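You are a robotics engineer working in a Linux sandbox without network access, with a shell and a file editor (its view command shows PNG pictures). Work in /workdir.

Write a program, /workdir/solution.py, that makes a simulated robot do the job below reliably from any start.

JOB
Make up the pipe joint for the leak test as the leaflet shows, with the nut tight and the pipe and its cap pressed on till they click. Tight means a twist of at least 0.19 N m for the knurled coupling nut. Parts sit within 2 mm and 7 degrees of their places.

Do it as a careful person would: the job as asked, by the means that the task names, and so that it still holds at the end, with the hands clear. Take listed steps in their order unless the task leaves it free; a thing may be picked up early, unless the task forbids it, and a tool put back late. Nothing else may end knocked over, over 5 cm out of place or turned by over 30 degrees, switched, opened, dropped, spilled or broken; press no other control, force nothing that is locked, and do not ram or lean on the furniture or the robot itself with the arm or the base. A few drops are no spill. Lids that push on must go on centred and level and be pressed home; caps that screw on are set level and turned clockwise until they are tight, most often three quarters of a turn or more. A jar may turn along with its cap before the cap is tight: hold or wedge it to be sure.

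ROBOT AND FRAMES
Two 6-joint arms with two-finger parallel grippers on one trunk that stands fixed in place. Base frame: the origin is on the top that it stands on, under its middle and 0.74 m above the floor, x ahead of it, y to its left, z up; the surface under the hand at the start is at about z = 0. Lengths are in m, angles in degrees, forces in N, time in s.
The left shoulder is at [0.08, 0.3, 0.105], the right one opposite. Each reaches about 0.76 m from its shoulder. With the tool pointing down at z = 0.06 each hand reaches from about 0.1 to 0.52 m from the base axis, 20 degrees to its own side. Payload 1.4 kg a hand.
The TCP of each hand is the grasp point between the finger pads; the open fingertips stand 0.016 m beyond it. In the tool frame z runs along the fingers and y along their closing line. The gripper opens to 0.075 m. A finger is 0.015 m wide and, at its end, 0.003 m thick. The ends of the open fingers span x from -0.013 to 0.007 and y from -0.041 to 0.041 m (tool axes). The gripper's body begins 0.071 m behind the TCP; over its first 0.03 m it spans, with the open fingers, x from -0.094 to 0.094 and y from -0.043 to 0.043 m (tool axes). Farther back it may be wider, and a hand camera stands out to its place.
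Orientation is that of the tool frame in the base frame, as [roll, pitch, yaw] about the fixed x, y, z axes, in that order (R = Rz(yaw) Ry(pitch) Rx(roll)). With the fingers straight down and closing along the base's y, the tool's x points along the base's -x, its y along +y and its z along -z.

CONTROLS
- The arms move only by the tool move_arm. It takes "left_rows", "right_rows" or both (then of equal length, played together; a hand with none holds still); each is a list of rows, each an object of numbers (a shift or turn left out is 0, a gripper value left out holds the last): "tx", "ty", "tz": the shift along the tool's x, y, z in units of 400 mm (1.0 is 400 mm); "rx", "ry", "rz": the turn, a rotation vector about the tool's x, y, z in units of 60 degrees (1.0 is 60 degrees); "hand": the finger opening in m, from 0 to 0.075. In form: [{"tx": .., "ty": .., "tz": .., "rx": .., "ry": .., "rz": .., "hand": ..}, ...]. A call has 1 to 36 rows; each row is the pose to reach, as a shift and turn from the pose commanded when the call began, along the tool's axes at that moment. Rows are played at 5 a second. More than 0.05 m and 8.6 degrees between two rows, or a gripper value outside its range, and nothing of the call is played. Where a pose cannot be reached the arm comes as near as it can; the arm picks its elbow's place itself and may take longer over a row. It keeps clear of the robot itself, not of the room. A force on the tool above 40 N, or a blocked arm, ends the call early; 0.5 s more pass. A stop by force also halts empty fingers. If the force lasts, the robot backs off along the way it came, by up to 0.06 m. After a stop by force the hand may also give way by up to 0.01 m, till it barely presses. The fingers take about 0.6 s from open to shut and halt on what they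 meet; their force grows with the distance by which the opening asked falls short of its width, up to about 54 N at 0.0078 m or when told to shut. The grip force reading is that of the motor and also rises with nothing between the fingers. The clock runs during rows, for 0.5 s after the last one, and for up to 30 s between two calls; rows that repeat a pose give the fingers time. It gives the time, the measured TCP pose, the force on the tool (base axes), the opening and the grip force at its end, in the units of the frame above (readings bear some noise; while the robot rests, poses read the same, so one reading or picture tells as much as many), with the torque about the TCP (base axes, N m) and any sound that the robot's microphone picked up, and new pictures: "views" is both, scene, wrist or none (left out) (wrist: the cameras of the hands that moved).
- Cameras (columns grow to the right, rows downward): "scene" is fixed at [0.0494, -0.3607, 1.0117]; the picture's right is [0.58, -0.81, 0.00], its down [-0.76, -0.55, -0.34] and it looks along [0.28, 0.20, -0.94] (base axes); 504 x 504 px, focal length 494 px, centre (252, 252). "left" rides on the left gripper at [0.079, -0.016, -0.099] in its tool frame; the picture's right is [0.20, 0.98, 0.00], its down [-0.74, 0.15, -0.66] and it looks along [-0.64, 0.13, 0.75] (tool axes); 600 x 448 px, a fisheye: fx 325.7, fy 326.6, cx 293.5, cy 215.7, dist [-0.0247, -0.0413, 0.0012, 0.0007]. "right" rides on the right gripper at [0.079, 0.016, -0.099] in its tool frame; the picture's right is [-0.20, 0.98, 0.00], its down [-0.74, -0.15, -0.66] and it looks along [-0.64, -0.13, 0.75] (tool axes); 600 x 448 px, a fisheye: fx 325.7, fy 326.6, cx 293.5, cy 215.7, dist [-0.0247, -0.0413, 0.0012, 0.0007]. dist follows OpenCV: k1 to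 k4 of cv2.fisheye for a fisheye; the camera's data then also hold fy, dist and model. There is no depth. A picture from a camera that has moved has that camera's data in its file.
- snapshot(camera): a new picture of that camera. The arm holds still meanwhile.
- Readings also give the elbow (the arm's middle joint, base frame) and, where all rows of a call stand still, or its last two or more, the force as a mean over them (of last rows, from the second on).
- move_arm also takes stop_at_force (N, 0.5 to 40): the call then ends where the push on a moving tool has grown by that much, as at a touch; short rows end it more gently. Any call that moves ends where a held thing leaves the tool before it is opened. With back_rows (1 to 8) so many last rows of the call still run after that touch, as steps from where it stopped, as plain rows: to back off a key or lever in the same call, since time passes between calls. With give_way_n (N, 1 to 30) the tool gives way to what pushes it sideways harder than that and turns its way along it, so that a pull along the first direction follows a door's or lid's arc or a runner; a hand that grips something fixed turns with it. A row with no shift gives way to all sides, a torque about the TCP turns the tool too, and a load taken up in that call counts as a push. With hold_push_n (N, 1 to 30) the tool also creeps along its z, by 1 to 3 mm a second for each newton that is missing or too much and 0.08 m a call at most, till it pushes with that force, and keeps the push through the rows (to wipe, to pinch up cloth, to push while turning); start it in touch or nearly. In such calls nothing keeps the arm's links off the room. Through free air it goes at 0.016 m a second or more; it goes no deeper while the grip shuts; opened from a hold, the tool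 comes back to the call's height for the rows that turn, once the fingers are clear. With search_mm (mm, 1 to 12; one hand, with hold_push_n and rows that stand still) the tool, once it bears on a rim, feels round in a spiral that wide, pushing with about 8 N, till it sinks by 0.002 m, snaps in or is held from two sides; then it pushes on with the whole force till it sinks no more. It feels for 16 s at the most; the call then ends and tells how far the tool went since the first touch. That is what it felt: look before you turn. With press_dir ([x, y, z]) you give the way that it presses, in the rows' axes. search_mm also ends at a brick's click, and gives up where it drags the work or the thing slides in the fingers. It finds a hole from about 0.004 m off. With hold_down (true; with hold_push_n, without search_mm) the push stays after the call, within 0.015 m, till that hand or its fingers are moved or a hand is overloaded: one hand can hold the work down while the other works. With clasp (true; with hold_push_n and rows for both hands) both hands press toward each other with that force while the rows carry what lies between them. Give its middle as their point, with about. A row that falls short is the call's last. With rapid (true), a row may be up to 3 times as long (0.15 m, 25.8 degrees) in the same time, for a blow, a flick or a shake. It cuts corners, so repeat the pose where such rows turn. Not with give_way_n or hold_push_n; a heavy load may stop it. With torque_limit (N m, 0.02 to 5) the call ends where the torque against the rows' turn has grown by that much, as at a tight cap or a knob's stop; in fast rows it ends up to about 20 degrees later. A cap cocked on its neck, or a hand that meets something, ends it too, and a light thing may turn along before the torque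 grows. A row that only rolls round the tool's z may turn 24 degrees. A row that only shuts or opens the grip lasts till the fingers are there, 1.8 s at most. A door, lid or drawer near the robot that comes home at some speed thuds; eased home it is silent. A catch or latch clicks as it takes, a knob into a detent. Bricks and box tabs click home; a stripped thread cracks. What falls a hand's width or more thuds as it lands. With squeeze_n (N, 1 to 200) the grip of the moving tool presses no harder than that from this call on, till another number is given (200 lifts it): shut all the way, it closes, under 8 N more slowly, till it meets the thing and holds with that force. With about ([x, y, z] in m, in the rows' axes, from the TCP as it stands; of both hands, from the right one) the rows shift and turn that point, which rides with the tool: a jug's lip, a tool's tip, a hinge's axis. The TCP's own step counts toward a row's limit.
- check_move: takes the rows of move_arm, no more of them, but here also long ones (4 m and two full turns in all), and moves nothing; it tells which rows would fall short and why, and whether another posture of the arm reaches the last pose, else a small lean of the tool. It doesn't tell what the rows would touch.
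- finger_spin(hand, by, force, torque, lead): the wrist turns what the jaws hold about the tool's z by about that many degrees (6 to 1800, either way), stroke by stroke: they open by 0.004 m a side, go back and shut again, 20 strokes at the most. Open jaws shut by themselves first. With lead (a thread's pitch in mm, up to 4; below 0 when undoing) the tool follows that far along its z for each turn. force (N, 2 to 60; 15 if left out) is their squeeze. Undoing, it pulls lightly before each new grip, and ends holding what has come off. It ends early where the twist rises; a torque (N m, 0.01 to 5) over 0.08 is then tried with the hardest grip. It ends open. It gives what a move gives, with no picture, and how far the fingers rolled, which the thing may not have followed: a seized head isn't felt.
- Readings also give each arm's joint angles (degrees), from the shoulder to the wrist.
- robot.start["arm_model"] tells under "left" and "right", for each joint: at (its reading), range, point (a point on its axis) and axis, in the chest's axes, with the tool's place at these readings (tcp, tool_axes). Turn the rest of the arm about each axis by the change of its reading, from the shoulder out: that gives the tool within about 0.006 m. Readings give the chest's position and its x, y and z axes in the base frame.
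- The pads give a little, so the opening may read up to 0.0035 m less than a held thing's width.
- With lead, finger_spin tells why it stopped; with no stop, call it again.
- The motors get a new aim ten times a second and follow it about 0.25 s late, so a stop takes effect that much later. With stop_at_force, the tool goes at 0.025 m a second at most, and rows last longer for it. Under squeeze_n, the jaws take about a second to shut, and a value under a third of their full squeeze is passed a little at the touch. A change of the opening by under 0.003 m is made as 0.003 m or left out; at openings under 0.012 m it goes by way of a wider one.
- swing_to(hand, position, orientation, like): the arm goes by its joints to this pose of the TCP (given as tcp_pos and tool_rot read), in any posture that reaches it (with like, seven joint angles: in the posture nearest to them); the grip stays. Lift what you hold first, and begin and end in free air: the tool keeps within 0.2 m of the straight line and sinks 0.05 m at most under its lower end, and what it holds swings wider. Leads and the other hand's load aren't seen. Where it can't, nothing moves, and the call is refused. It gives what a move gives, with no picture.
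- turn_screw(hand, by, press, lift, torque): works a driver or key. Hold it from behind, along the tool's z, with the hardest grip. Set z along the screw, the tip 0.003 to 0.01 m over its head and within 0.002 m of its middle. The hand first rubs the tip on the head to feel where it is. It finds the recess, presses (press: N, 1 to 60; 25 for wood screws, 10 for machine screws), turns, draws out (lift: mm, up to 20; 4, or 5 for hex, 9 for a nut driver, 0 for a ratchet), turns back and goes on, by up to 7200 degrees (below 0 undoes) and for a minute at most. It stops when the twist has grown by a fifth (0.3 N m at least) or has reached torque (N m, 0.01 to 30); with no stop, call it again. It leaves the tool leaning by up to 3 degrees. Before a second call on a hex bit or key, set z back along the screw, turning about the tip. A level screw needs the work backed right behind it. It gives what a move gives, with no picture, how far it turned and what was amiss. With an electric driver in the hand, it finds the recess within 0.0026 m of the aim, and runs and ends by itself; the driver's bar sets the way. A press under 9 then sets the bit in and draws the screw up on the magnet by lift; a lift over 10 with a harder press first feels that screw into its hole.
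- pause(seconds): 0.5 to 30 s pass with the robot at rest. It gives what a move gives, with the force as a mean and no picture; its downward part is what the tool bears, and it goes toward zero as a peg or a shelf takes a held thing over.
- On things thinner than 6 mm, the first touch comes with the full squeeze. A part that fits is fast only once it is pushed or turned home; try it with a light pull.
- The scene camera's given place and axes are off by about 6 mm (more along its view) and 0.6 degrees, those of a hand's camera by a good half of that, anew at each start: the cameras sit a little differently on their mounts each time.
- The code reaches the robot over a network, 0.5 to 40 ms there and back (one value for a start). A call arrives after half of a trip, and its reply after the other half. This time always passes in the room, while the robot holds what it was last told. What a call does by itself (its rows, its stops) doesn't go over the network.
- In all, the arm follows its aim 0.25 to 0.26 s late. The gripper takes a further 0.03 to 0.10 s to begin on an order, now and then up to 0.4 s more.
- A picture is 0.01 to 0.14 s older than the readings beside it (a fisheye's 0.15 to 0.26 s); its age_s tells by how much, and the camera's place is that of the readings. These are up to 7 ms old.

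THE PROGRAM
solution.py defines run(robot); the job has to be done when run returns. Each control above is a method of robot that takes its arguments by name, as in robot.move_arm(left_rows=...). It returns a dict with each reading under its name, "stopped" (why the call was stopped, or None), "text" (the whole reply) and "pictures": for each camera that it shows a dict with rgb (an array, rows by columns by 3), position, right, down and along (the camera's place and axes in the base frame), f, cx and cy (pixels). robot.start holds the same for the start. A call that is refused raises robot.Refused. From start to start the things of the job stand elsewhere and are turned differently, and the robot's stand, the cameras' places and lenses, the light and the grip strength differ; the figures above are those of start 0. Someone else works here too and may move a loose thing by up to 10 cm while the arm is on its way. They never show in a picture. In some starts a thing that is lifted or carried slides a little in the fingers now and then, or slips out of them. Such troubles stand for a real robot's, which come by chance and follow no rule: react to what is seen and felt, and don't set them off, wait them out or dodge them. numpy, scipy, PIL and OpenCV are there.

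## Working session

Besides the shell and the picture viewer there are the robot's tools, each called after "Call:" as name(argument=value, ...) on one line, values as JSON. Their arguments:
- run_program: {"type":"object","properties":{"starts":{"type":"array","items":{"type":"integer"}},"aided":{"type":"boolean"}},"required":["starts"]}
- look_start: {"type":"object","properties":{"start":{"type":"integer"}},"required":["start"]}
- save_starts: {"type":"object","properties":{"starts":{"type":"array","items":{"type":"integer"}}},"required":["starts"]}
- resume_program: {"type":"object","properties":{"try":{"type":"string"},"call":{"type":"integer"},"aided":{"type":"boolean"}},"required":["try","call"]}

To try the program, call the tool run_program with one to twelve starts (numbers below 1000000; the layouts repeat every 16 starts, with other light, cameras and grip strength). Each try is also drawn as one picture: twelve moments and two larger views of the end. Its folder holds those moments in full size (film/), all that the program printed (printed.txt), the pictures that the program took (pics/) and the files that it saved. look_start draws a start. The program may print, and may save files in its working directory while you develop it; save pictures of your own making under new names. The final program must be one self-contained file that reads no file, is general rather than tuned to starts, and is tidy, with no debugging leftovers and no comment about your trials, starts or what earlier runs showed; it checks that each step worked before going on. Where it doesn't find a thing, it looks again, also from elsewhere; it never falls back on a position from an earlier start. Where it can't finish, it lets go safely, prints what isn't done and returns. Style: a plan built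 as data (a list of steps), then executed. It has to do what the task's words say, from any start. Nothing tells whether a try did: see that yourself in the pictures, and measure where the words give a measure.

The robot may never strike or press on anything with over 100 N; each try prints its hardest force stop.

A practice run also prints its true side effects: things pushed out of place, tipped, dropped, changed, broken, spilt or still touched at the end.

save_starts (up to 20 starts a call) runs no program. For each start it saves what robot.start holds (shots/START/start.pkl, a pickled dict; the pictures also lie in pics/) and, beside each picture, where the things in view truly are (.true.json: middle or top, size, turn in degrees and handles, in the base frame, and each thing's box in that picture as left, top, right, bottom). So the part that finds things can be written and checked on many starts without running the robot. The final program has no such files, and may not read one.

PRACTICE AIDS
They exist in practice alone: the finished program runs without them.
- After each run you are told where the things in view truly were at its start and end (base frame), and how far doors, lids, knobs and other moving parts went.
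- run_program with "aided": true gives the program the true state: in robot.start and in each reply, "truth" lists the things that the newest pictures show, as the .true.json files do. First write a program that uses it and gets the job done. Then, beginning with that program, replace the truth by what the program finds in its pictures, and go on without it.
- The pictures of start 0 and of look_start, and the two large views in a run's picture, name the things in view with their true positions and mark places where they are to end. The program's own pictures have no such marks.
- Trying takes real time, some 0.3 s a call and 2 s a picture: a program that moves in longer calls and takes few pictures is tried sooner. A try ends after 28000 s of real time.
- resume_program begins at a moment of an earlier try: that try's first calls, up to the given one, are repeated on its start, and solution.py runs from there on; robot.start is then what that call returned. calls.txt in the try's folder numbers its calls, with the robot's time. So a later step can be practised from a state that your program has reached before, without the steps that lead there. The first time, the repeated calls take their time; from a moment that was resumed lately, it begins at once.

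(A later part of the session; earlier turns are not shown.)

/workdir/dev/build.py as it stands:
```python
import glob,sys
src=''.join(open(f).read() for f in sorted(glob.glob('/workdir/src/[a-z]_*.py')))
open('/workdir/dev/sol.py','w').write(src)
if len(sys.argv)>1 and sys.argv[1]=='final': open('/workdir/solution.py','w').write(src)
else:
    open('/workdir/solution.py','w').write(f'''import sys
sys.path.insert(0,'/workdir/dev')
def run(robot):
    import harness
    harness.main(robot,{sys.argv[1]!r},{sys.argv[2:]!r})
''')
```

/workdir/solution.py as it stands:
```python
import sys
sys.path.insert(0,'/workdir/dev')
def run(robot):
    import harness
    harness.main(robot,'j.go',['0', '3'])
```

```bash
cd /workdir; cat src/a_head.py; cat src/g_job.py
```

```text
"""Makes up the pipe joint with the right hand, guided by that hand's camera.

Known shapes are fitted to the edges in each picture; one least-squares fit over all pictures gives both
the things' poses and the arm's errors. PLAN, at the end, lists the steps.
"""
import re
from collections import Counter, namedtuple
from itertools import cycle, product

import cv2
import numpy as np
from scipy import ndimage
from scipy.spatial.transform import Rotation

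MM = 0.001
DEG = np.pi / 180
UP = np.array([0.0, 0.0, 1.0])


# ---------------------------------------------------------------- geometry

def unit(v):
    v = np.asarray(v, float)
    return v / np.maximum(np.linalg.norm(v, axis=-1, keepdims=True), 1e-12)


def turn(vector):
    return cv2.Rodrigues(np.array(vector, float))[0]


def rotvec(R):
    sine = np.array([R[2, 1] - R[1, 2], R[0, 2] - R[2, 0], R[1, 0] - R[0, 1]]) / 2
    size, cosine = np.linalg.norm(sine), (np.trace(R) - 1) / 2
    if cosine < -0.99:
        return Rotation.from_matrix(R).as_rotvec()
    return sine * np.arctan2(size, cosine) / max(size, 1e-12)


def from_axes(axes):
    return Rotation.from_matrix(np.array(axes, float).T).as_matrix()


def angle_between(a, b):
    return float(np.degrees(np.arccos(np.clip(unit(a) @ unit(b), -1, 1))))


def aligning(a, b):
    """The shortest turn that takes direction a to direction b."""
    return turn(unit(np.cross(a, b)) * np.radians(angle_between(a, b)))


class Pose:
    """A place p and a turn R."""

    def __init__(self, p=(0, 0, 0), R=None):
        self.p = np.array(p, float)
        self.R = np.eye(3) if R is None else np.array(R, float)

    def __matmul__(self, other):
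        return Pose(self.R @ other.p + self.p, self.R @ other.R)

    def __call__(self, points):
        return np.asarray(points, float) @ self.R.T + self.p

    def inv(self):
        return Pose(-self.R.T @ self.p, self.R.T)

    def moved(self, step):
        """Shifted by step[:3] and turned about its own origin by step[3:], in the outer axes."""
        return Pose(self.p + step[:3], turn(step[3:]) @ self.R)

    def shifted(self, shift):
        return Pose(self.p + shift, self.R)

    def minus(self, other):
        return np.concatenate([self.p - other.p, rotvec(self.R @ other.R.T)])

    @property
    def axis(self):
        return self.R[:, 2]


def hinge(point, vector):
    """A turn by a rotation vector about a point."""
    R = turn(vector)
    return Pose(point - R @ point, R)


def lever(arm):
    """Takes a small shift and turn of one point to those of a point that lies arm away on the same body."""
    x, y, z = arm
    matrix = np.eye(6)
    matrix[:3, 3:] = [[0, z, -y], [-z, 0, x], [y, -x, 0]]
    return matrix


def twice(R):
    matrix = np.zeros((6, 6))
    matrix[:3, :3] = matrix[3:, 3:] = R
    return matrix


def circle(radius, height, count):
    phi = np.linspace(0, 2 * np.pi, count, endpoint=False)
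    return np.c_[radius * np.cos(phi), radius * np.sin(phi), np.full(count, height)]


def slant(pose):
    return angle_between(pose.axis, UP)


def spread(across, up, tilt, yaw=0.001):
    """Standard deviations, given in mm and degrees, for the six ways that a thing may lie off."""
    return np.r_[np.array([across, across, up]) * MM, np.array([tilt, tilt, yaw]) * DEG]


# ---------------------------------------------------------------- finding the parts and picking them up

class Part:
    """How a part is held: its width, and the height on it that comes to lie depth beyond the TCP; all in mm.

    Its axis lies midway between the fingers, or aside by so much.
    """

    def __init__(self, board, width, height, depth, aside=0):
        self.board = board
        self.width, self.height, self.depth, self.aside = np.array([width, height, depth, aside]) * MM
        self.room = min(WIDE, self.width + 0.014)


PARTS = {
    "pipe": Part("coupling board", 25, 100, 4),
    "nut": Part("coupling board", 54, 24, 9),
    "cap": Part("coupling board", 38.8, 22, 5),
    "seal": Part("ring board", 34, 3, 4.5),
    "grip ring": Part("ring board", 34.4, 2, 5),
    "liner": Part("ring board", 24.4, 26, 11),
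    "thrust ring": Part("ring board", 33.7, 6, 15),
}
# The seal can only be pinched from outside while a peg fills it; where it lies free, it is taken by its wall.
SEAL_PINCH, SEAL_WALL = 0.033, Part("ring board", 6, 3, 15, aside=-14)
# Where the hand goes to look: heading, distance from the arm's base, height and tilt.
LOOKOUTS = {
    "stand": [(17, 0.22, 0.2, 12), (-5, 0.22, 0.2, 12), (40, 0.24, 0.2, 12), (15, 0.3, 0.2, 20)],
    "ring board": [(51, 0.31, 0.2, 15), (58, 0.35, 0.18, 18), (43, 0.36, 0.19, 18), (68, 0.3, 0.2, 15),
                   (33, 0.3, 0.2, 15), (50, 0.44, 0.18, 28), (50, 0.22, 0.2, 12)],
    "coupling board": [(-28, 0.23, 0.2, 12), (-36, 0.26, 0.2, 15), (-18, 0.27, 0.2, 15), (-50, 0.25, 0.2, 15),
                       (-5, 0.24, 0.2, 12), (-28, 0.36, 0.2, 22)],
    "near the arm": [(15, 0.15, 0.15, 0), (-35, 0.15, 0.15, 0), (60, 0.15, 0.15, 0)],
}
SOCKET_TOP, PIPE_TOP = 0.085, 0.160
BOARD_TOP = SHAPES["board"].height
# The most that the tool may lean (degrees) with its fingertips near the table.
LOW_TILT = 38
# Points on a finger and on the gripper's body, in the tool frame.
TIP = 0.018
FINGER = np.array([(x, y, z) for z, back, y in ((18, -13, 3), (8, -20, 5), (-2, -26, 7), (-12, -33, 9), (-40, -48, 25))
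                   for x in np.linspace(back, 7, 4) for y in (0, y)]) * MM
BODY = np.array([(x, y, z) for z, half in ((-71, 94), (-100, 94), (-140, 40), (-190, 40))
                 for x in np.linspace(-half, half, 11) for y in (-43, -15, 15, 43)]) * MM


def gap(points, posts):
    """The least distance between points and upright posts."""
    across = np.linalg.norm(points[:, None, :2] - posts[:, :2], axis=-1) - posts[:, 2]
    return np.maximum(across, points[:, 2:] - posts[:, 3]).min(initial=1.0)


class Picker:
    """Finds parts, picks them up and carries them."""

    def __init__(self, robot):
        self.hand = Hand(robot)
        self.scene = Scene(self.hand)
        self.done = []  # the steps done, each named after its thing
        self.part = self.held = self.pinch = None
        self.left_at = {}  # where to look first for a part that is no longer in its place
        self.sides = cycle((30, -30, 0))

    # ---- getting about

    def underside(self, tool):
        """How high the held part's lowest point is with the tool at that pose."""
        return SHAPES[self.held].span(tool @ self.scene[self.held].pose)[0]

    def raised(self, poses):
        """The poses, each lifted till the hand and what it holds are clear of all that stands near it."""
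        posts = self.scene.posts()
        lowest = 0.02 if "stand" in self.scene else PIPE_TOP if "pipe" in self.done else SOCKET_TOP
        for pose in poses:
            hang = max(TIP, pose.p[2] - self.underside(pose)) if self.held else TIP
            near = np.maximum(np.linalg.norm(pose.p[:2] - posts[:, :2], axis=1) - posts[:, 2] - 0.1, 0)
            floor = (posts[:, 3] - 1.2 * near).max(initial=lowest) + hang + 0.014
            yield pose.shifted(max(0, floor - pose.p[2]) * UP)

    def travel(self, goal):
        """Goes to a pose, over whatever stands in the way."""
        start = self.hand.tool
        self.hand.move(*self.raised([start] + between(start, goal, 0.03)), goal)

    def lookout(self, heading, distance, height, tilt):
        base = self.hand.chain.points[0] * [1, 1, 0]
        return Pose(base + turn(heading * DEG * UP) @ [distance, 0, height], facing(heading, tilt))

    def beside(self, place, back, height, tilt, swing=0):
        heading = self.hand.heading_of(place) + swing
        return Pose(place * [1, 1, 0] + turn(heading * DEG * UP) @ [-back, 0, height], facing(heading, tilt))

    def look_from(self, goal):
        self.travel(*self.raised([goal]))
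        self.scene.look()

    # ---- finding

    def search(self, name, views):
        """Seeks a part from one view after another, and takes a closer look, from the side, at what it finds."""
        scene = self.scene
        for view in views:
            self.look_from(view)
            if scene.find(name, fallen=True):
                self.look_from(self.beside(self.grip_point(name), 0.03, 0.17, 15, next(self.sides)))
                if shows_well(scene[name], 25) or scene.find(name, fallen=True):
                    self.left_at[name] = self.grip_point(name)
                    return True
        return False

    def survey(self, name):
        """Finds a part's board afresh, with all that is still on it; says whether the part is among that."""
        scene, board = self.scene, PARTS[name].board
        names = [board] + [n for n, part in PARTS.items() if part.board == board and n not in self.done]
        for n in names:
            scene.drop(n)
        for count, lookout in enumerate(LOOKOUTS[board]):
            self.look_from(self.lookout(*lookout))
            for n in names:
                if n not in scene or (scene[n].support > 5 and scene[n].match < 0.4):
                    scene.find(n)
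            if name in scene and count >= (1 if all(n in scene for n in names) else 2):
                break
        return name in scene

    def locate(self, name):
        """Looks for a part where it was left, then on its board, then everywhere else."""
        near = [self.beside(self.left_at[name], back, 0.2, 12, swing)
                for back, swing in ((0.05, 0), (0.05, 35), (0.05, -35), (-0.03, 0))] if name in self.left_at else []
        everywhere = [self.lookout(*lookout) for lookouts in LOOKOUTS.values() for lookout in lookouts]
        if not (self.search(name, near) or self.survey(name) or self.search(name, everywhere)):
            raise Trouble(f"the {name} was not found")

    # ---- picking up

    def grip_point(self, name):
        """Where a part is to be held; one that is upside down, by its middle."""
        thing = self.scene[name]
        return thing.pose((thing.shape.height / 2 if slant(thing.pose) > 120 else PARTS[name].height) * UP)

    def gripping(self, point, swing, tilt):
        """The tool's pose for holding the part at that point."""
        R = facing(self.hand.heading_of(point) + swing, tilt)
        return Pose(point - R @ [0, self.part.aside, self.part.depth], R)

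    def grasp_pose(self, name, swing, tilt):
        """The tool's pose for taking a part, with the fingertips clear of what is under them."""
        point = self.grip_point(name)
        pose = self.gripping(point, swing, tilt)
        if self.part is SEAL_WALL:
            pose = hinge(point, rotvec(aligning(UP, self.scene[name].pose.axis))) @ pose
        fingers = pose(self.fingers)
        floor = np.maximum(self.scene.ground(fingers), BOARD_TOP * (self.lowest(name) > BOARD_TOP / 2))
        clear = 2.4 if name != "seal" else 1.6 if point[2] > floor.max() + 0.008 else -0.4
        return pose.shifted(max(0, (floor + clear * MM - fingers[:, 2]).max()) * UP)

    def lowest(self, name):
        return SHAPES[name].span(self.scene[name].pose)[0]

    def seal_grip(self, failures):
        """How to take the seal; where it leans on something, the two ways take turns."""
        scene, pose = self.scene, self.scene["seal"].pose
        if slant(pose) < LEANING:
            free = self.lowest("seal") < scene.ground(pose.p[None])[0] + 0.007
        else:
            on_peg = (np.linalg.norm((scene.pegs - pose.p)[:, :2], axis=1) < 0.02).any()
            free = slant(pose) < 55 and on_peg == failures % 2
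        return SEAL_WALL if free else PARTS["seal"]

    @property
    def fingers(self):
        """Points on both fingers, opened for the part and shut on it."""
        return np.vstack([(FINGER + [0, opening / 2, 0]) * [1, side, 1]
                          for opening in (self.part.room, self.part.width) for side in (-1, 1)])

    @property
    def soft(self):
        """Whether the part is only pinched, so that the fingers cannot feel it."""
        return self.part is PARTS["seal"]

    def miss(self, pose):
        """By how many mm the arm falls short of a pose."""
        return self.hand.reading_at(pose, margin=4 * DEG)[2] / MM

    def grips(self, name):
        """The swings and tilts with which a part may be taken, each with what speaks against it."""
        pose = self.scene[name].pose
        if slant(pose) < LEANING or self.part is SEAL_WALL:
            most = 135 if self.part is SEAL_WALL else 75
            mouth = self.scene["stand"].pose(((SOCKET_TOP if name == "pipe" else PIPE_TOP) + 0.012) * UP)
            for tilt in range(15, 46, 5):
                above = self.miss(self.gripping(mouth + self.part.height * UP, 0, tilt))
                yield from ((swing, tilt, above + tilt / 10) for swing in range(-most, most + 1, 15))
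        elif slant(pose) > 180 - LEANING:
            yield from ((swing, LOW_TILT, 0) for swing in range(-75, 76, 15))
        else:
            along = np.degrees(np.arctan2(*pose.axis[1::-1])) - self.hand.heading_of(self.grip_point(name))
            for tilt, cost in ((LOW_TILT, 0), (30, 3), (15, 12), (0, 12), (-15, 12), (-30, 14)):
                yield (along + 180) % 360 - 180, -tilt, cost
                yield along % 360 - 180, tilt, cost

    def choose_grip(self, name, tried):
        """The swing and tilt that keep the hand clear of other things and within its reach."""
        obstacles, fingers, options = self.scene.obstacles(but=name), self.fingers, []
        for swing, tilt, cost in self.grips(name):
            pose = self.grasp_pose(name, swing, tilt)
            body = pose(BODY)
            room = min(gap(np.vstack([body, pose(fingers)]), obstacles), (body[:, 2] - self.scene.ground(body)).min())
            held_off = self.scene.ground(pose(fingers[fingers[:, 2] > 0])).max() - self.lowest(name) - 0.003
            if self.part is SEAL_WALL:
                held_off = 3 * (pose.inv()(self.grip_point(name))[2] - self.part.depth)
            tight = max(0, 0.007 - room) + max(0, held_off)
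            repeats = sum(abs(swing - other) < 20 for other in tried)
            options.append((cost + abs(swing) / 25 + tight / MM + 3 * repeats, swing, tilt))
        best = (np.inf,)
        for cost, swing, tilt in sorted(options):
            if cost < best[0]:
                miss = self.miss(self.grasp_pose(name, swing, tilt).shifted(0.03 * UP))
                best = min(best, (cost + 3 * miss, swing, tilt))
        return best[1:]

    def straddle(self, name, swing, tilt):
        """Brings the open fingers down around a part; says whether it is between them."""
        hand, scene = self.hand, self.scene
        top = SHAPES[name].span(scene[name].pose)[1] - self.grip_point(name)[2] + 0.02
        self.travel(self.grasp_pose(name, swing, tilt).shifted((top + 0.02) * UP))
        scene.look()
        if not scene.sees(name):
            return False
        hand.ease(self.grasp_pose(name, swing, tilt).shifted(top * UP), step=0.008, opening=self.part.room)
        scene.look()
        lag = hand.lag
        for within in (0.8, 0.8, 1.2, 1.8, 2.5):
            if not scene.sees(name):
                break
            hand.ease(self.grasp_pose(name, swing, tilt), step=0.004)
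            scene.look()
            miss = self.grasp_pose(name, swing, tilt).minus(hand.tool)
            if np.abs(miss[:3] * [1, 1, 0.7]).max() < within * MM:
                return scene.sees(name)
            if miss[2] < -2.5 * MM and hand.force[2] > 2:
                break
        hand.lag = lag
        return False

    def take_along(self, name):
        """From now on the part is thought to lie squarely between the fingers."""
        local = self.hand.tool.inv() @ self.scene[name].pose
        axis, (x, _, z) = unit(local.axis * [1, 0, 1]), local(self.part.height * UP)
        self.held = name
        self.pinch = Pose([x, self.part.aside, z], np.c_[np.cross([0, 1, 0], axis), [0, 1, 0], axis])
        foot = Pose(self.pinch.p - axis * self.part.height, aligning(local.axis, axis) @ local.R)
        self.scene.put(name, self.in_hand(foot))

    def in_hand(self, local, tool=Pose()):
        """The held part as it lay at local, give or take a slide along its axis and a pivot between the pads."""
        height = self.part.height * UP
        local = local.shifted(-self.pinch.inv()(local(height))[0] * self.pinch.R[:, 0])
        doubt = np.r_[np.array([0.12, 0.3, 1.5]) * MM, np.array([0.5, 1.5, 0.5]) * DEG]
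        return Thing(self.held, tool @ local, doubt, True, tool @ Pose(local(height), self.pinch.R))

    def look_at_held(self):
        """Looks anew at how the part lies in the fingers; says whether it is still there."""
        scene, name = self.scene, self.held
        thing = scene.put(name, self.in_hand(scene[name].pose))
        scene.look(held=True)
        if thing.match < (0.55 if name == "seal" else 0.7):
            tool, others = self.hand.belief.tool_of(scene.shot), scene.stand_ins(but=name)
            trials = [self.in_hand((hinge(thing.pose(self.part.height * UP), [0, pivot * DEG, 0]) @ thing.pose)
                                   .shifted(slide * MM * self.pinch.axis), tool)
                      for slide in range(-18, 7, 3) for pivot in range(-24, 25, 4)]
            for trial in trials:
                scene.view.refine(trial, (3, 2, 2), others)
            best = max(trials, key=lambda trial: trial.match * trial.support)
            if best.match * best.support > 1.15 * thing.match * thing.support:
                thing = scene.put(name, self.in_hand(tool.inv() @ best.pose))
                scene.refit((3, 2, 2), held=True)
        return thing.match > 0.4 and self.depth < TIP + 2 * MM if self.soft else self.hand.holds(self.part.width)

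    @property
    def depth(self):
        """How far beyond the TCP the held part lies."""
        return self.scene[self.held].pose(self.part.height * UP)[2]

    def pinch_seal(self):
        """Pinches the soft seal so lightly that it stays round and does not clamp a peg inside it."""
        hand = self.hand
        hand.grip(0.031)
        pegged = hand.squeeze > 5
        pinch = hand.opening + 0.4 * MM if pegged else SEAL_PINCH
        for _ in range(8):
            hand.grip(0.0375, rows=2)
            hand.grip(pinch, rows=3)
            excess = (hand.squeeze - 1.175) / 0.725 if pegged else (SEAL_PINCH - hand.opening) / (0.35 * MM)
            if abs(excess) < 1:
                break
            pinch += 0.2 * MM * np.sign(excess)

    def lift_seal(self):
        """Draws the pinched seal up; lowers it again if it has slid towards the fingertips."""
        hand = self.hand
        self.pinch_seal()
        self.take_along("seal")
        low = hand.command
        hand.play(between(low, low.shifted(0.022 * UP), 0.002) + [low.shifted(0.022 * UP)])
        if hand.stopped or not self.look_at_held():
            return False
        slid = self.depth > self.pinch.p[2] + 5.5 * MM
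        if slid:
            hand.play(between(hand.command, low, 0.004))
        return not slid

    def lift(self, name):
        """Shuts the fingers on a part and lifts it clear; says whether it came along."""
        hand = self.hand
        if self.soft:
            return self.lift_seal()
        hand.grip(0)
        if not hand.holds(self.part.width):
            return False
        self.take_along(name)
        hand.ease(hand.tool.shifted(0.026 * UP), step=0.003, shake=2)
        return self.look_at_held()

    def pick(self, name):
        """Takes a part so that it can go onto the joint; one that has fallen over is first stood up."""
        hand, scene, tried = self.hand, self.scene, []
        for _ in range(8):
            if name not in scene:
                self.locate(name)
            self.part = self.seal_grip(len(tried)) if name == "seal" else PARTS[name]
            swing, tilt = self.choose_grip(name, tried)
            if self.straddle(name, swing, tilt):
                scene.loosen([n for n in scene.things if n not in self.done + [name]], spread(2, 0.5, 0.2, 1))
                if self.lift(name):
                    if self.handy:
                        return
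                    self.set_down()
                    continue
                self.left_at[name] = hand.tool.p
            tried.append(swing)
            self.held = None
            scene.drop(name)
            hand.grip(self.part.room)
            self.back_off()
        raise Trouble(f"the {name} could not be picked up")

    def back_off(self):
        self.hand.move(self.hand.tool.shifted(0.03 * UP), step=0.01)
        self.hand.grip(WIDE)

    # ---- setting down

    def let_go(self):
        name, self.held = self.held, None
        self.left_at[name] = self.hand.tool.p
        self.hand.grip(min(WIDE, self.part.width + 0.012))
        self.scene.drop(name)

    @property
    def held_tilt(self):
        """The tool's tilt at which the held part is upright."""
        axis = self.scene[self.held].pose.axis
        return float(np.degrees(np.arctan2(-axis[0], -axis[2])))

    @property
    def handy(self):
        """Whether the held part lies so in the fingers that it can go onto the joint."""
        deepest = TIP + 5 * MM if self.held == "grip ring" else np.inf
        return 4 < self.held_tilt < 50 and (self.held == "seal" or self.part.depth - 6 * MM < self.depth < deepest)

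    def free_spot(self):
        """A place on the table that is clear of all things, well away from the joint and easy to reach."""
        things = [thing for thing in self.scene.things.values() if not thing.held]

        def merit(spot):
            room = min(np.linalg.norm((thing.pose.p - spot)[:2]) - thing.shape.radius for thing in things)
            return min(room, 0.02) + 0.2 * min(np.linalg.norm(spot - self.scene["stand"].pose.p), 0.18)

        return max((self.lookout(heading, distance, 0, 0).p for distance in (0.28, 0.25, 0.22)
                    for heading in range(-10, 70, 5)), key=merit)

    def set_down(self):
        """Stands the held part on the table; where the hand cannot lean so far, lays it down for a better grip."""
        spot, obstacles, local = self.free_spot(), self.scene.obstacles(), self.scene[self.held].pose
        most, spare = (66, 3) if self.held == "pipe" else (LOW_TILT, 24)
        lying = abs(self.held_tilt) > most + spare
        tilt = np.clip(self.held_tilt - lying * 90 * np.sign(self.held_tilt), -most, most)
        options = []
        for swing in range(-120, 121, 15):
            R = facing(self.hand.heading_of(spot) + swing, tilt)
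            pose = Pose(spot - R @ local(SHAPES[self.held].height / 2 * UP) * [1, 1, 0], R)
            pose = pose.shifted(-min(self.underside(pose), pose(FINGER)[:, 2].min()) * UP)
            cost = angle_between(R @ local.axis, spot - self.scene["stand"].pose.p) / 5 if lying else abs(swing) / 25
            tight = max(0, 0.02 - gap(pose(BODY), obstacles)) / MM
            options.append((cost + tight + 3 * self.miss(pose.shifted(0.03 * UP)), swing, pose))
        pose = min(options)[2]
        self.travel(pose.shifted(0.025 * UP))
        if self.hand.holds(self.part.width):
            self.scene.look()
            self.hand.ease(pose.shifted(-MM * UP), free=False)
        self.let_go()
        self.back_off()
```

```bash
cd /workdir/dev && python build.py final && cp sol.py sol80.py && cp -r ../src src80 && cd .. && python -c "import solution; print('ok')" && python -m pyflakes solution.py 2>&1 | head
```

```text
ok
python3.13: No module named pyflakes
```

Call:
run_program(starts=[107,108,109,110,111])

```text
start 107: the program ran to its end; ended at 870 s after 586 calls; force stops 0; side effects: none; picture: runs/080_start107/film.png
truly, at the start (base frame, m): fitting stand middle [0.38, -0.2, 0.043], turned -90.0 degrees; rubber seal middle [0.35, 0.04, 0.023], turned -90.0 degrees; thrust ring middle [0.35, 0.12, 0.022], turned -90.0 degrees; grip ring middle [0.44, 0.04, 0.023], turned -90.0 degrees; pipe liner middle [0.453, 0.136, 0.022], turned -65.0 degrees; marked pipe middle [0.425, -0.511, 0.068], turned -69.0 degrees; knurled coupling nut middle [0.359, -0.529, 0.029], turned 3.0 degrees; push-on cap middle [0.339, -0.44, 0.031], turned 56.0 degrees; coupling board middle [0.364, -0.491, 0.014], turned -69.0 degrees; ring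 board middle [0.395, 0.08, 0.012], turned -90.0 degrees
truly, at the end (base frame, m): fitting stand middle [0.38, -0.2, 0.043], turned -90.0 degrees; rubber seal middle [0.368, -0.2, 0.073], turned -116.0 degrees; thrust ring middle [0.367, -0.2, 0.081], turned -122.0 degrees; grip ring middle [0.366, -0.2, 0.093], turned -114.0 degrees; pipe liner middle [0.367, -0.2, 0.15], turned -94.0 degrees; marked pipe middle [0.367, -0.2, 0.1], turned -23.0 degrees; knurled coupling nut middle [0.367, -0.2, 0.088], turned 18.0 degrees; push-on cap middle [0.367, -0.2, 0.161], turned 98.0 degrees; ring board middle [0.395, 0.08, 0.012], turned -90.0 degrees; coupling board middle [0.364, -0.491, 0.014], turned -70.0 degrees; pipe joint leaflet middle [0.607, -0.199, 0.133], turned -90.0 degrees
The joint is made up: pipe and cap have clicked, and the nut is tight.

start 108: the program ran to its end; ended at 768 s after 512 calls; force stops 0; side effects: none; picture: runs/080_start108/film.png
truly, at the start (base frame, m): fitting stand middle [0.33, -0.2, 0.043], turned -90.0 degrees; rubber seal middle [0.3, 0.04, 0.023], turned -90.0 degrees; thrust ring middle [0.3, 0.12, 0.022], turned -90.0 degrees; grip ring middle [0.39, 0.04, 0.023], turned -90.0 degrees; pipe liner middle [0.39, 0.12, 0.022], turned -90.0 degrees; marked pipe middle [0.382, -0.51, 0.068], turned -92.0 degrees; knurled coupling nut middle [0.308, -0.523, 0.029], turned -128.0 degrees; push-on cap middle [0.385, -0.43, 0.031], turned -92.0 degrees; coupling board middle [0.334, -0.468, 0.014], turned -92.0 degrees; ring board middle [0.345, 0.08, 0.012], turned -90.0 degrees
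truly, at the end (base frame, m): fitting stand middle [0.33, -0.2, 0.043], turned -90.0 degrees; rubber seal middle [0.317, -0.2, 0.073], turned -127.0 degrees; thrust ring middle [0.317, -0.2, 0.081], turned -121.0 degrees; grip ring middle [0.317, -0.2, 0.093], turned -115.0 degrees; pipe liner middle [0.317, -0.201, 0.15], turned -123.0 degrees; marked pipe middle [0.317, -0.2, 0.1], turned -37.0 degrees; knurled coupling nut middle [0.317, -0.2, 0.088], turned -63.0 degrees; push-on cap middle [0.317, -0.2, 0.161], turned -49.0 degrees; coupling board middle [0.333, -0.468, 0.014], turned -92.0 degrees; ring board middle [0.345, 0.079, 0.012], turned -90.0 degrees; pipe joint leaflet middle [0.571, -0.25, 0.133], turned -86.0 degrees
The joint is made up: pipe and cap have clicked, and the nut is tight.

start 109: the program ran to its end; ended at 879 s after 553 calls; force stops 0; side effects: none; picture: runs/080_start109/film.png
truly, at the start (base frame, m): fitting stand middle [0.38, -0.2, 0.043], turned -90.0 degrees; rubber seal middle [0.349, 0.051, 0.023], turned -89.0 degrees; thrust ring middle [0.347, 0.131, 0.022], turned -89.0 degrees; grip ring middle [0.439, 0.054, 0.023], turned -89.0 degrees; pipe liner middle [0.437, 0.134, 0.022], turned -89.0 degrees; marked pipe middle [0.433, -0.526, 0.068], turned -98.0 degrees; knurled coupling nut middle [0.337, -0.531, 0.029], turned -157.0 degrees; push-on cap middle [0.444, -0.446, 0.031], turned -98.0 degrees; coupling board middle [0.389, -0.479, 0.014], turned -98.0 degrees; ring board middle [0.393, 0.093, 0.012], turned -89.0 degrees
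truly, at the end (base frame, m): fitting stand middle [0.38, -0.2, 0.043], turned -90.0 degrees; rubber seal middle [0.367, -0.2, 0.073], turned 174.0 degrees; thrust ring middle [0.367, -0.2, 0.081], turned -127.0 degrees; grip ring middle [0.367, -0.2, 0.093], turned -113.0 degrees; pipe liner middle [0.367, -0.2, 0.15], turned -120.0 degrees; marked pipe middle [0.367, -0.2, 0.1], turned -48.0 degrees; knurled coupling nut middle [0.367, -0.2, 0.088], turned -98.0 degrees; push-on cap middle [0.367, -0.2, 0.161], turned -58.0 degrees; ring board middle [0.392, 0.092, 0.012], turned -89.0 degrees; coupling board middle [0.389, -0.479, 0.014], turned -98.0 degrees; pipe joint leaflet middle [0.635, -0.186, 0.133], turned -90.0 degrees
Trouble with the step 'lay the seal on the pipe': the seal slipped out.
The joint is made up: pipe and cap have clicked, and the nut is tight.

start 110: the program ran to its end; ended at 900 s after 590 calls; force stops 1, the hardest at 40 N; side effects: none; picture: runs/080_start110/film.png
truly, at the start (base frame, m): fitting stand middle [0.38, -0.2, 0.043], turned -90.0 degrees; rubber seal middle [0.35, 0.04, 0.023], turned -90.0 degrees; thrust ring middle [0.35, 0.12, 0.022], turned -90.0 degrees; grip ring middle [0.44, 0.04, 0.023], turned -90.0 degrees; pipe liner middle [0.426, 0.103, 0.022], turned 140.0 degrees; marked pipe middle [0.433, -0.533, 0.068], turned -100.0 degrees; knurled coupling nut middle [0.353, -0.535, 0.029], turned 63.0 degrees; push-on cap middle [0.446, -0.454, 0.031], turned -100.0 degrees; coupling board middle [0.39, -0.485, 0.014], turned -100.0 degrees; ring board middle [0.395, 0.08, 0.012], turned -90.0 degrees
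truly, at the end (base frame, m): fitting stand middle [0.38, -0.2, 0.043], turned -90.0 degrees; rubber seal middle [0.367, -0.2, 0.073], turned -121.0 degrees; thrust ring middle [0.368, -0.2, 0.081], turned -128.0 degrees; grip ring middle [0.367, -0.2, 0.093], turned -115.0 degrees; pipe liner middle [0.367, -0.2, 0.15], turned 175.0 degrees; marked pipe middle [0.367, -0.2, 0.1], turned -48.0 degrees; knurled coupling nut middle [0.367, -0.2, 0.088], turned 121.0 degrees; push-on cap middle [0.367, -0.2, 0.161], turned -58.0 degrees; ring board middle [0.395, 0.08, 0.012], turned -90.0 degrees; coupling board middle [0.39, -0.485, 0.014], turned -100.0 degrees; pipe joint leaflet middle [0.626, -0.231, 0.133], turned -87.0 degrees
The joint is made up: pipe and cap have clicked, and the nut is tight.

start 111: the program ran to its end; ended at 864 s after 567 calls; force stops 0; side effects: none; picture: runs/080_start111/film.png
truly, at the start (base frame, m): fitting stand middle [0.38, -0.2, 0.043], turned -90.0 degrees; rubber seal middle [0.35, 0.04, 0.023], turned -90.0 degrees; thrust ring middle [0.35, 0.12, 0.022], turned -90.0 degrees; grip ring middle [0.44, 0.04, 0.023], turned -90.0 degrees; pipe liner middle [0.441, 0.096, 0.022], turned -143.0 degrees; marked pipe middle [0.438, -0.502, 0.068], turned -99.0 degrees; knurled coupling nut middle [0.339, -0.47, 0.029], turned 84.0 degrees; push-on cap middle [0.451, -0.423, 0.031], turned -99.0 degrees; coupling board middle [0.395, -0.455, 0.014], turned -99.0 degrees; ring board middle [0.395, 0.08, 0.012], turned -90.0 degrees; pipe joint leaflet middle [0.619, -0.184, 0.133], turned -89.0 degrees
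truly, at the end (base frame, m): fitting stand middle [0.38, -0.2, 0.043], turned -90.0 degrees; rubber seal middle [0.368, -0.2, 0.073], turned -122.0 degrees; thrust ring middle [0.368, -0.2, 0.081], turned -127.0 degrees; grip ring middle [0.367, -0.201, 0.093], turned -116.0 degrees; pipe liner middle [0.367, -0.2, 0.15], turned 175.0 degrees; marked pipe middle [0.367, -0.2, 0.1], turned -55.0 degrees; knurled coupling nut middle [0.367, -0.2, 0.088], turned 133.0 degrees; push-on cap middle [0.367, -0.2, 0.161], turned -64.0 degrees; ring board middle [0.395, 0.08, 0.012], turned -90.0 degrees; coupling board middle [0.395, -0.455, 0.014], turned -99.0 degrees; pipe joint leaflet middle [0.619, -0.184, 0.133], turned -89.0 degrees
The joint is made up: pipe and cap have clicked, and the nut is tight.
```

```bash
cd /workdir; grep -n -i "force\|stop" runs/080_start110/calls.txt | head -20; cat runs/080_start110/printed.txt; head -5 runs/080_start110/calls.txt
```

```text
The joint is made up: pipe and cap have clicked, and the nut is tight.
1 1.1 s pause
2 1.1 s snapshot
3 2.6 s move_arm
4 5.8 s move_arm
5 6.8 s pause
```

View /workdir/runs/080_start110/film.png

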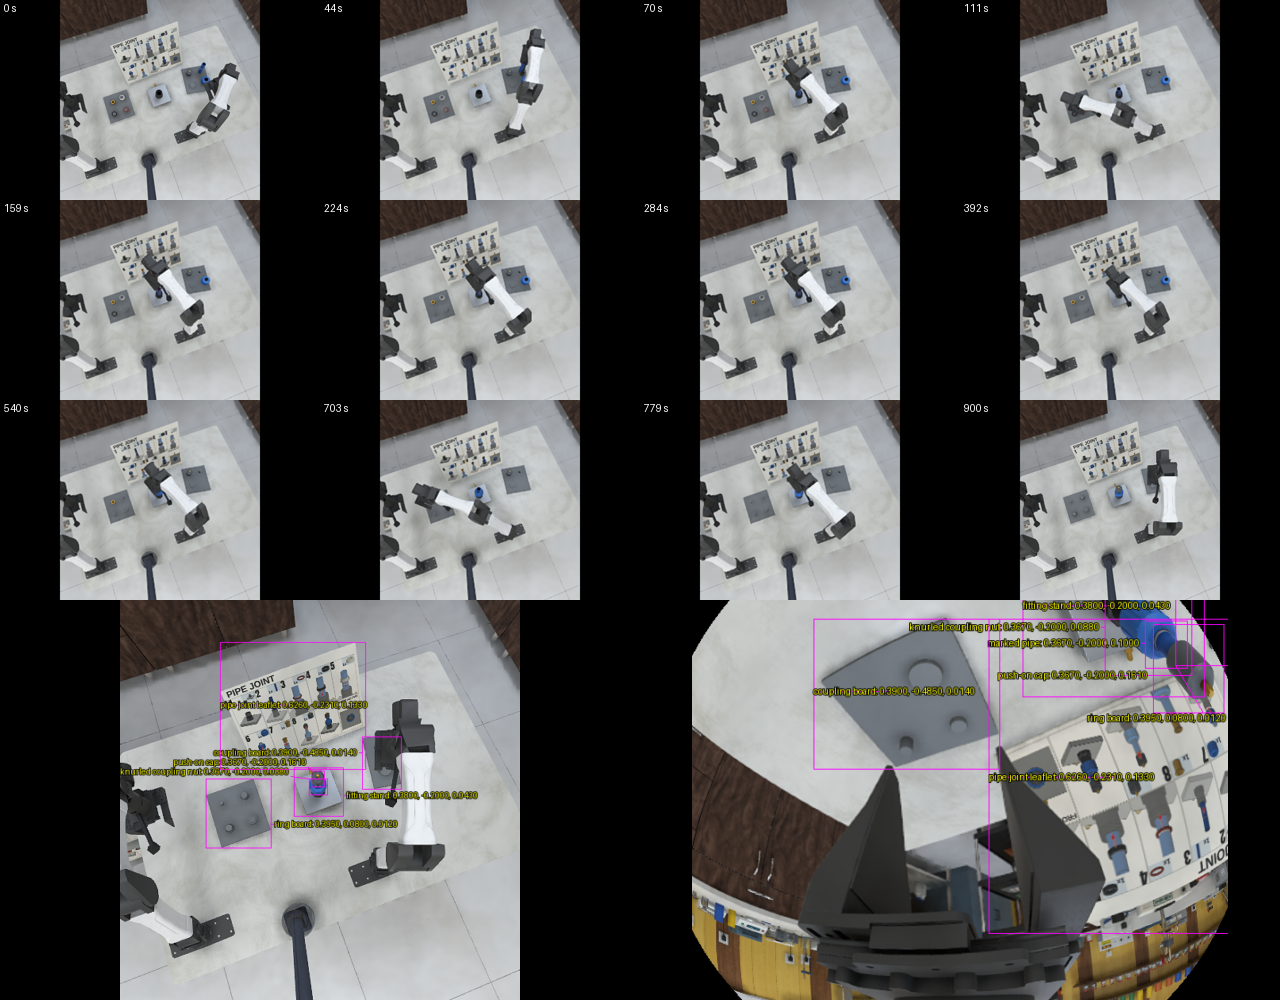

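View /workdir/runs/080_start109/film.png

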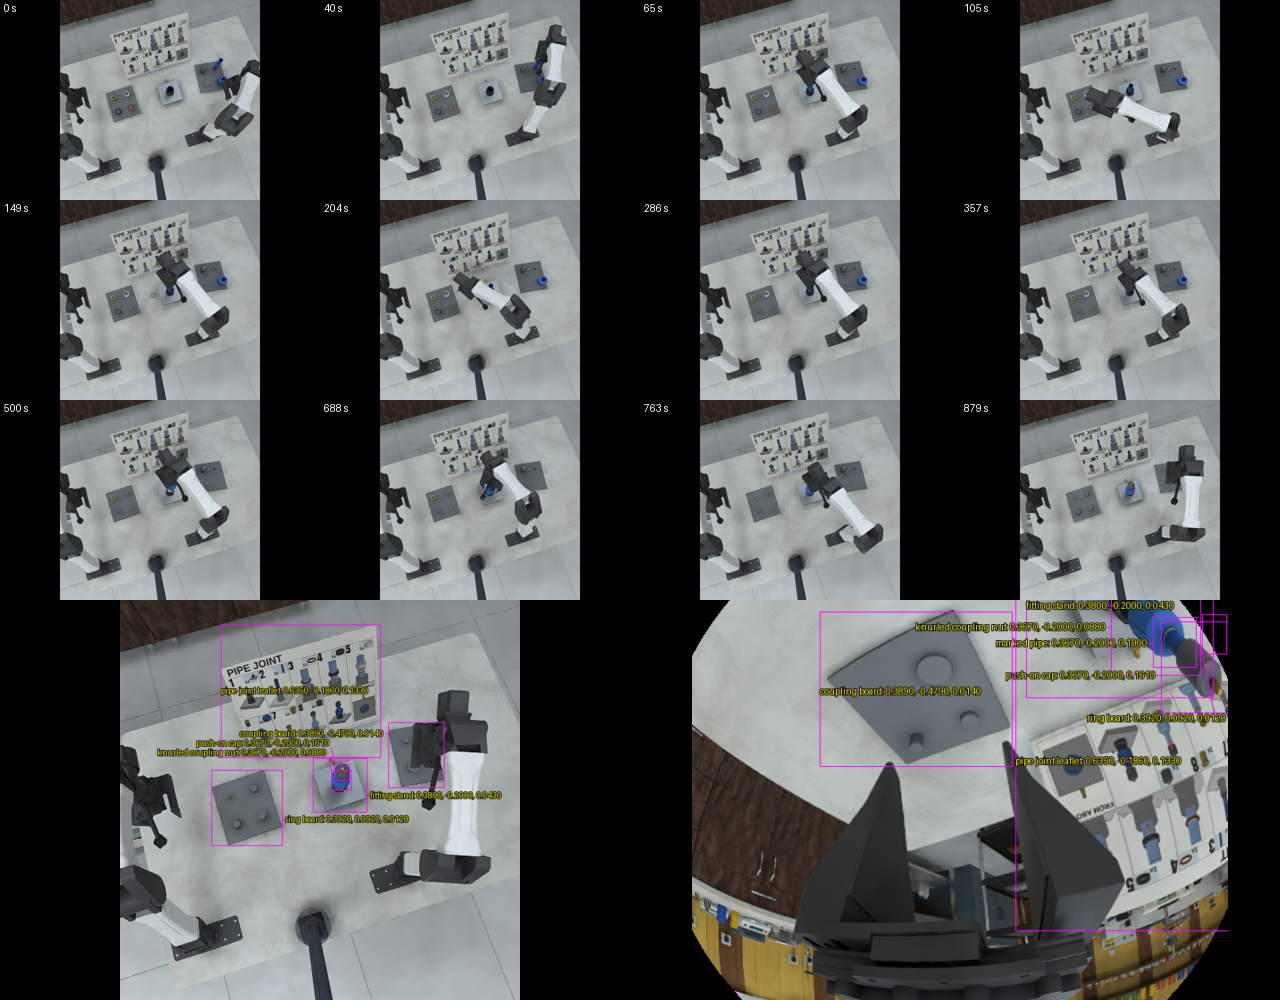

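Call:
run_program(starts=[112,113,114,115,116])

```text
start 112: the program ran to its end; ended at 873 s after 577 calls; force stops 0; side effects: none; picture: runs/081_start112/film.png
truly, at the start (base frame, m): fitting stand middle [0.38, -0.2, 0.043], turned -90.0 degrees; rubber seal middle [0.35, 0.04, 0.023], turned -90.0 degrees; thrust ring middle [0.382, 0.107, 0.014], turned 161.0 degrees; grip ring middle [0.44, 0.04, 0.023], turned -90.0 degrees; pipe liner middle [0.44, 0.12, 0.022], turned -90.0 degrees; marked pipe middle [0.434, -0.521, 0.068], turned -91.0 degrees; knurled coupling nut middle [0.346, -0.444, 0.029], turned -91.0 degrees; push-on cap middle [0.436, -0.44, 0.031], turned -91.0 degrees; coupling board middle [0.385, -0.48, 0.014], turned -91.0 degrees; pipe joint leaflet middle [0.62, -0.204, 0.133], turned -92.0 degrees; ring board middle [0.395, 0.08, 0.012], turned -90.0 degrees
truly, at the end (base frame, m): fitting stand middle [0.38, -0.2, 0.043], turned -90.0 degrees; rubber seal middle [0.367, -0.2, 0.073], turned -121.0 degrees; thrust ring middle [0.368, -0.2, 0.081], turned 174.0 degrees; grip ring middle [0.367, -0.2, 0.093], turned -115.0 degrees; pipe liner middle [0.367, -0.2, 0.15], turned -120.0 degrees; marked pipe middle [0.367, -0.2, 0.1], turned -42.0 degrees; knurled coupling nut middle [0.367, -0.2, 0.088], turned -46.0 degrees; push-on cap middle [0.367, -0.2, 0.161], turned -52.0 degrees; ring board middle [0.394, 0.08, 0.012], turned -90.0 degrees; coupling board middle [0.385, -0.48, 0.014], turned -91.0 degrees; pipe joint leaflet middle [0.62, -0.204, 0.133], turned -92.0 degrees
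The joint is made up: pipe and cap have clicked, and the nut is tight.

start 113: the program ran to its end; ended at 858 s after 567 calls; force stops 0; side effects: none; picture: runs/081_start113/film.png
truly, at the start (base frame, m): fitting stand middle [0.38, -0.2, 0.043], turned -90.0 degrees; rubber seal middle [0.35, 0.04, 0.023], turned -90.0 degrees; thrust ring middle [0.35, 0.12, 0.022], turned -90.0 degrees; grip ring middle [0.44, 0.04, 0.023], turned -90.0 degrees; pipe liner middle [0.407, 0.112, 0.022], turned -146.0 degrees; marked pipe middle [0.424, -0.535, 0.068], turned -95.0 degrees; knurled coupling nut middle [0.342, -0.452, 0.029], turned -95.0 degrees; push-on cap middle [0.345, -0.526, 0.031], turned 75.0 degrees; coupling board middle [0.378, -0.491, 0.014], turned -95.0 degrees; ring board middle [0.395, 0.08, 0.012], turned -90.0 degrees
truly, at the end (base frame, m): fitting stand middle [0.38, -0.2, 0.043], turned -90.0 degrees; rubber seal middle [0.367, -0.2, 0.073], turned -122.0 degrees; thrust ring middle [0.368, -0.2, 0.081], turned -127.0 degrees; grip ring middle [0.367, -0.2, 0.093], turned -115.0 degrees; pipe liner middle [0.367, -0.2, 0.15], turned 177.0 degrees; marked pipe middle [0.367, -0.2, 0.1], turned -39.0 degrees; knurled coupling nut middle [0.367, -0.2, 0.088], turned -46.0 degrees; push-on cap middle [0.367, -0.2, 0.161], turned 135.0 degrees; ring board middle [0.395, 0.08, 0.012], turned -90.0 degrees; coupling board middle [0.378, -0.491, 0.014], turned -95.0 degrees; pipe joint leaflet middle [0.614, -0.18, 0.133], turned -89.0 degrees
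The joint is made up: pipe and cap have clicked, and the nut is tight.

start 114: the program ran to its end; ended at 1031 s after 678 calls; force stops 1, the hardest at 40 N; side effects: none; picture: runs/081_start114/film.png
truly, at the start (base frame, m): fitting stand middle [0.38, -0.2, 0.043], turned -90.0 degrees; rubber seal middle [0.35, 0.04, 0.023], turned -90.0 degrees; thrust ring middle [0.35, 0.12, 0.022], turned -90.0 degrees; grip ring middle [0.44, 0.04, 0.023], turned -90.0 degrees; pipe liner middle [0.402, 0.117, 0.022], turned -114.0 degrees; marked pipe middle [0.449, -0.509, 0.068], turned -89.0 degrees; knurled coupling nut middle [0.358, -0.436, 0.029], turned -89.0 degrees; push-on cap middle [0.37, -0.517, 0.031], turned 31.0 degrees; coupling board middle [0.399, -0.47, 0.014], turned -89.0 degrees; ring board middle [0.395, 0.08, 0.012], turned -90.0 degrees
truly, at the end (base frame, m): fitting stand middle [0.38, -0.2, 0.043], turned -90.0 degrees; rubber seal middle [0.367, -0.2, 0.073], turned -126.0 degrees; thrust ring middle [0.368, -0.2, 0.081], turned -132.0 degrees; grip ring middle [0.367, -0.2, 0.093], turned -117.0 degrees; pipe liner middle [0.367, -0.2, 0.15], turned -141.0 degrees; marked pipe middle [0.367, -0.2, 0.1], turned -42.0 degrees; knurled coupling nut middle [0.367, -0.2, 0.088], turned -47.0 degrees; push-on cap middle [0.367, -0.2, 0.161], turned 84.0 degrees; ring board middle [0.395, 0.08, 0.012], turned -90.0 degrees; coupling board middle [0.399, -0.47, 0.014], turned -89.0 degrees; pipe joint leaflet middle [0.626, -0.212, 0.133], turned -91.0 degrees
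The joint is made up: pipe and cap have clicked, and the nut is tight.

start 115: the program ran to its end; ended at 800 s after 535 calls; force stops 0; side effects: none; picture: runs/081_start115/film.png
truly, at the start (base frame, m): fitting stand middle [0.28, -0.2, 0.043], turned -90.0 degrees; rubber seal middle [0.25, 0.04, 0.023], turned -90.0 degrees; thrust ring middle [0.25, 0.12, 0.022], turned -90.0 degrees; grip ring middle [0.34, 0.04, 0.023], turned -90.0 degrees; pipe liner middle [0.302, 0.126, 0.022], turned -116.0 degrees; marked pipe middle [0.337, -0.523, 0.068], turned -100.0 degrees; knurled coupling nut middle [0.281, -0.529, 0.029], turned -103.0 degrees; push-on cap middle [0.352, -0.444, 0.031], turned -100.0 degrees; coupling board middle [0.295, -0.474, 0.014], turned -100.0 degrees; ring board middle [0.295, 0.08, 0.012], turned -90.0 degrees
truly, at the end (base frame, m): fitting stand middle [0.28, -0.2, 0.043], turned -90.0 degrees; thrust ring middle [0.267, -0.199, 0.081], turned -130.0 degrees; grip ring middle [0.267, -0.2, 0.093], turned -113.0 degrees; pipe liner middle [0.267, -0.2, 0.15], turned -131.0 degrees; marked pipe middle [0.267, -0.2, 0.1], turned -34.0 degrees; knurled coupling nut middle [0.267, -0.2, 0.088], turned -30.0 degrees; push-on cap middle [0.267, -0.2, 0.161], turned -47.0 degrees; coupling board middle [0.295, -0.474, 0.014], turned -100.0 degrees; ring board middle [0.295, 0.08, 0.012], turned -90.0 degrees; pipe joint leaflet middle [0.529, -0.193, 0.133], turned -88.0 degrees
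The joint is made up: pipe and cap have clicked, and the nut is tight.

start 116: the program ran to its end; ended at 817 s after 522 calls; force stops 0; side effects: none; picture: runs/081_start116/film.png
truly, at the start (base frame, m): fitting stand middle [0.38, -0.2, 0.043], turned -90.0 degrees; rubber seal middle [0.35, 0.04, 0.023], turned -90.0 degrees; thrust ring middle [0.35, 0.12, 0.022], turned -90.0 degrees; grip ring middle [0.44, 0.04, 0.023], turned -90.0 degrees; pipe liner middle [0.399, 0.136, 0.022], turned 95.0 degrees; marked pipe middle [0.443, -0.52, 0.068], turned -96.0 degrees; knurled coupling nut middle [0.342, -0.499, 0.029], turned -146.0 degrees; push-on cap middle [0.44, -0.47, 0.031], turned -95.0 degrees; coupling board middle [0.397, -0.475, 0.014], turned -96.0 degrees; ring board middle [0.395, 0.08, 0.012], turned -90.0 degrees
truly, at the end (base frame, m): fitting stand middle [0.38, -0.2, 0.043], turned -90.0 degrees; rubber seal middle [0.367, -0.2, 0.073], turned -88.0 degrees; thrust ring middle [0.367, -0.2, 0.081], turned -125.0 degrees; grip ring middle [0.367, -0.2, 0.094], turned -125.0 degrees; pipe liner middle [0.367, -0.2, 0.15], turned 61.0 degrees; marked pipe middle [0.367, -0.2, 0.1], turned -49.0 degrees; knurled coupling nut middle [0.367, -0.2, 0.088], turned -94.0 degrees; push-on cap middle [0.367, -0.2, 0.161], turned -54.0 degrees; ring board middle [0.395, 0.08, 0.012], turned -90.0 degrees; coupling board middle [0.397, -0.475, 0.014], turned -96.0 degrees; pipe joint leaflet middle [0.621, -0.15, 0.133], turned -87.0 degrees
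The joint is made up: pipe and cap have clicked, and the nut is tight.
```

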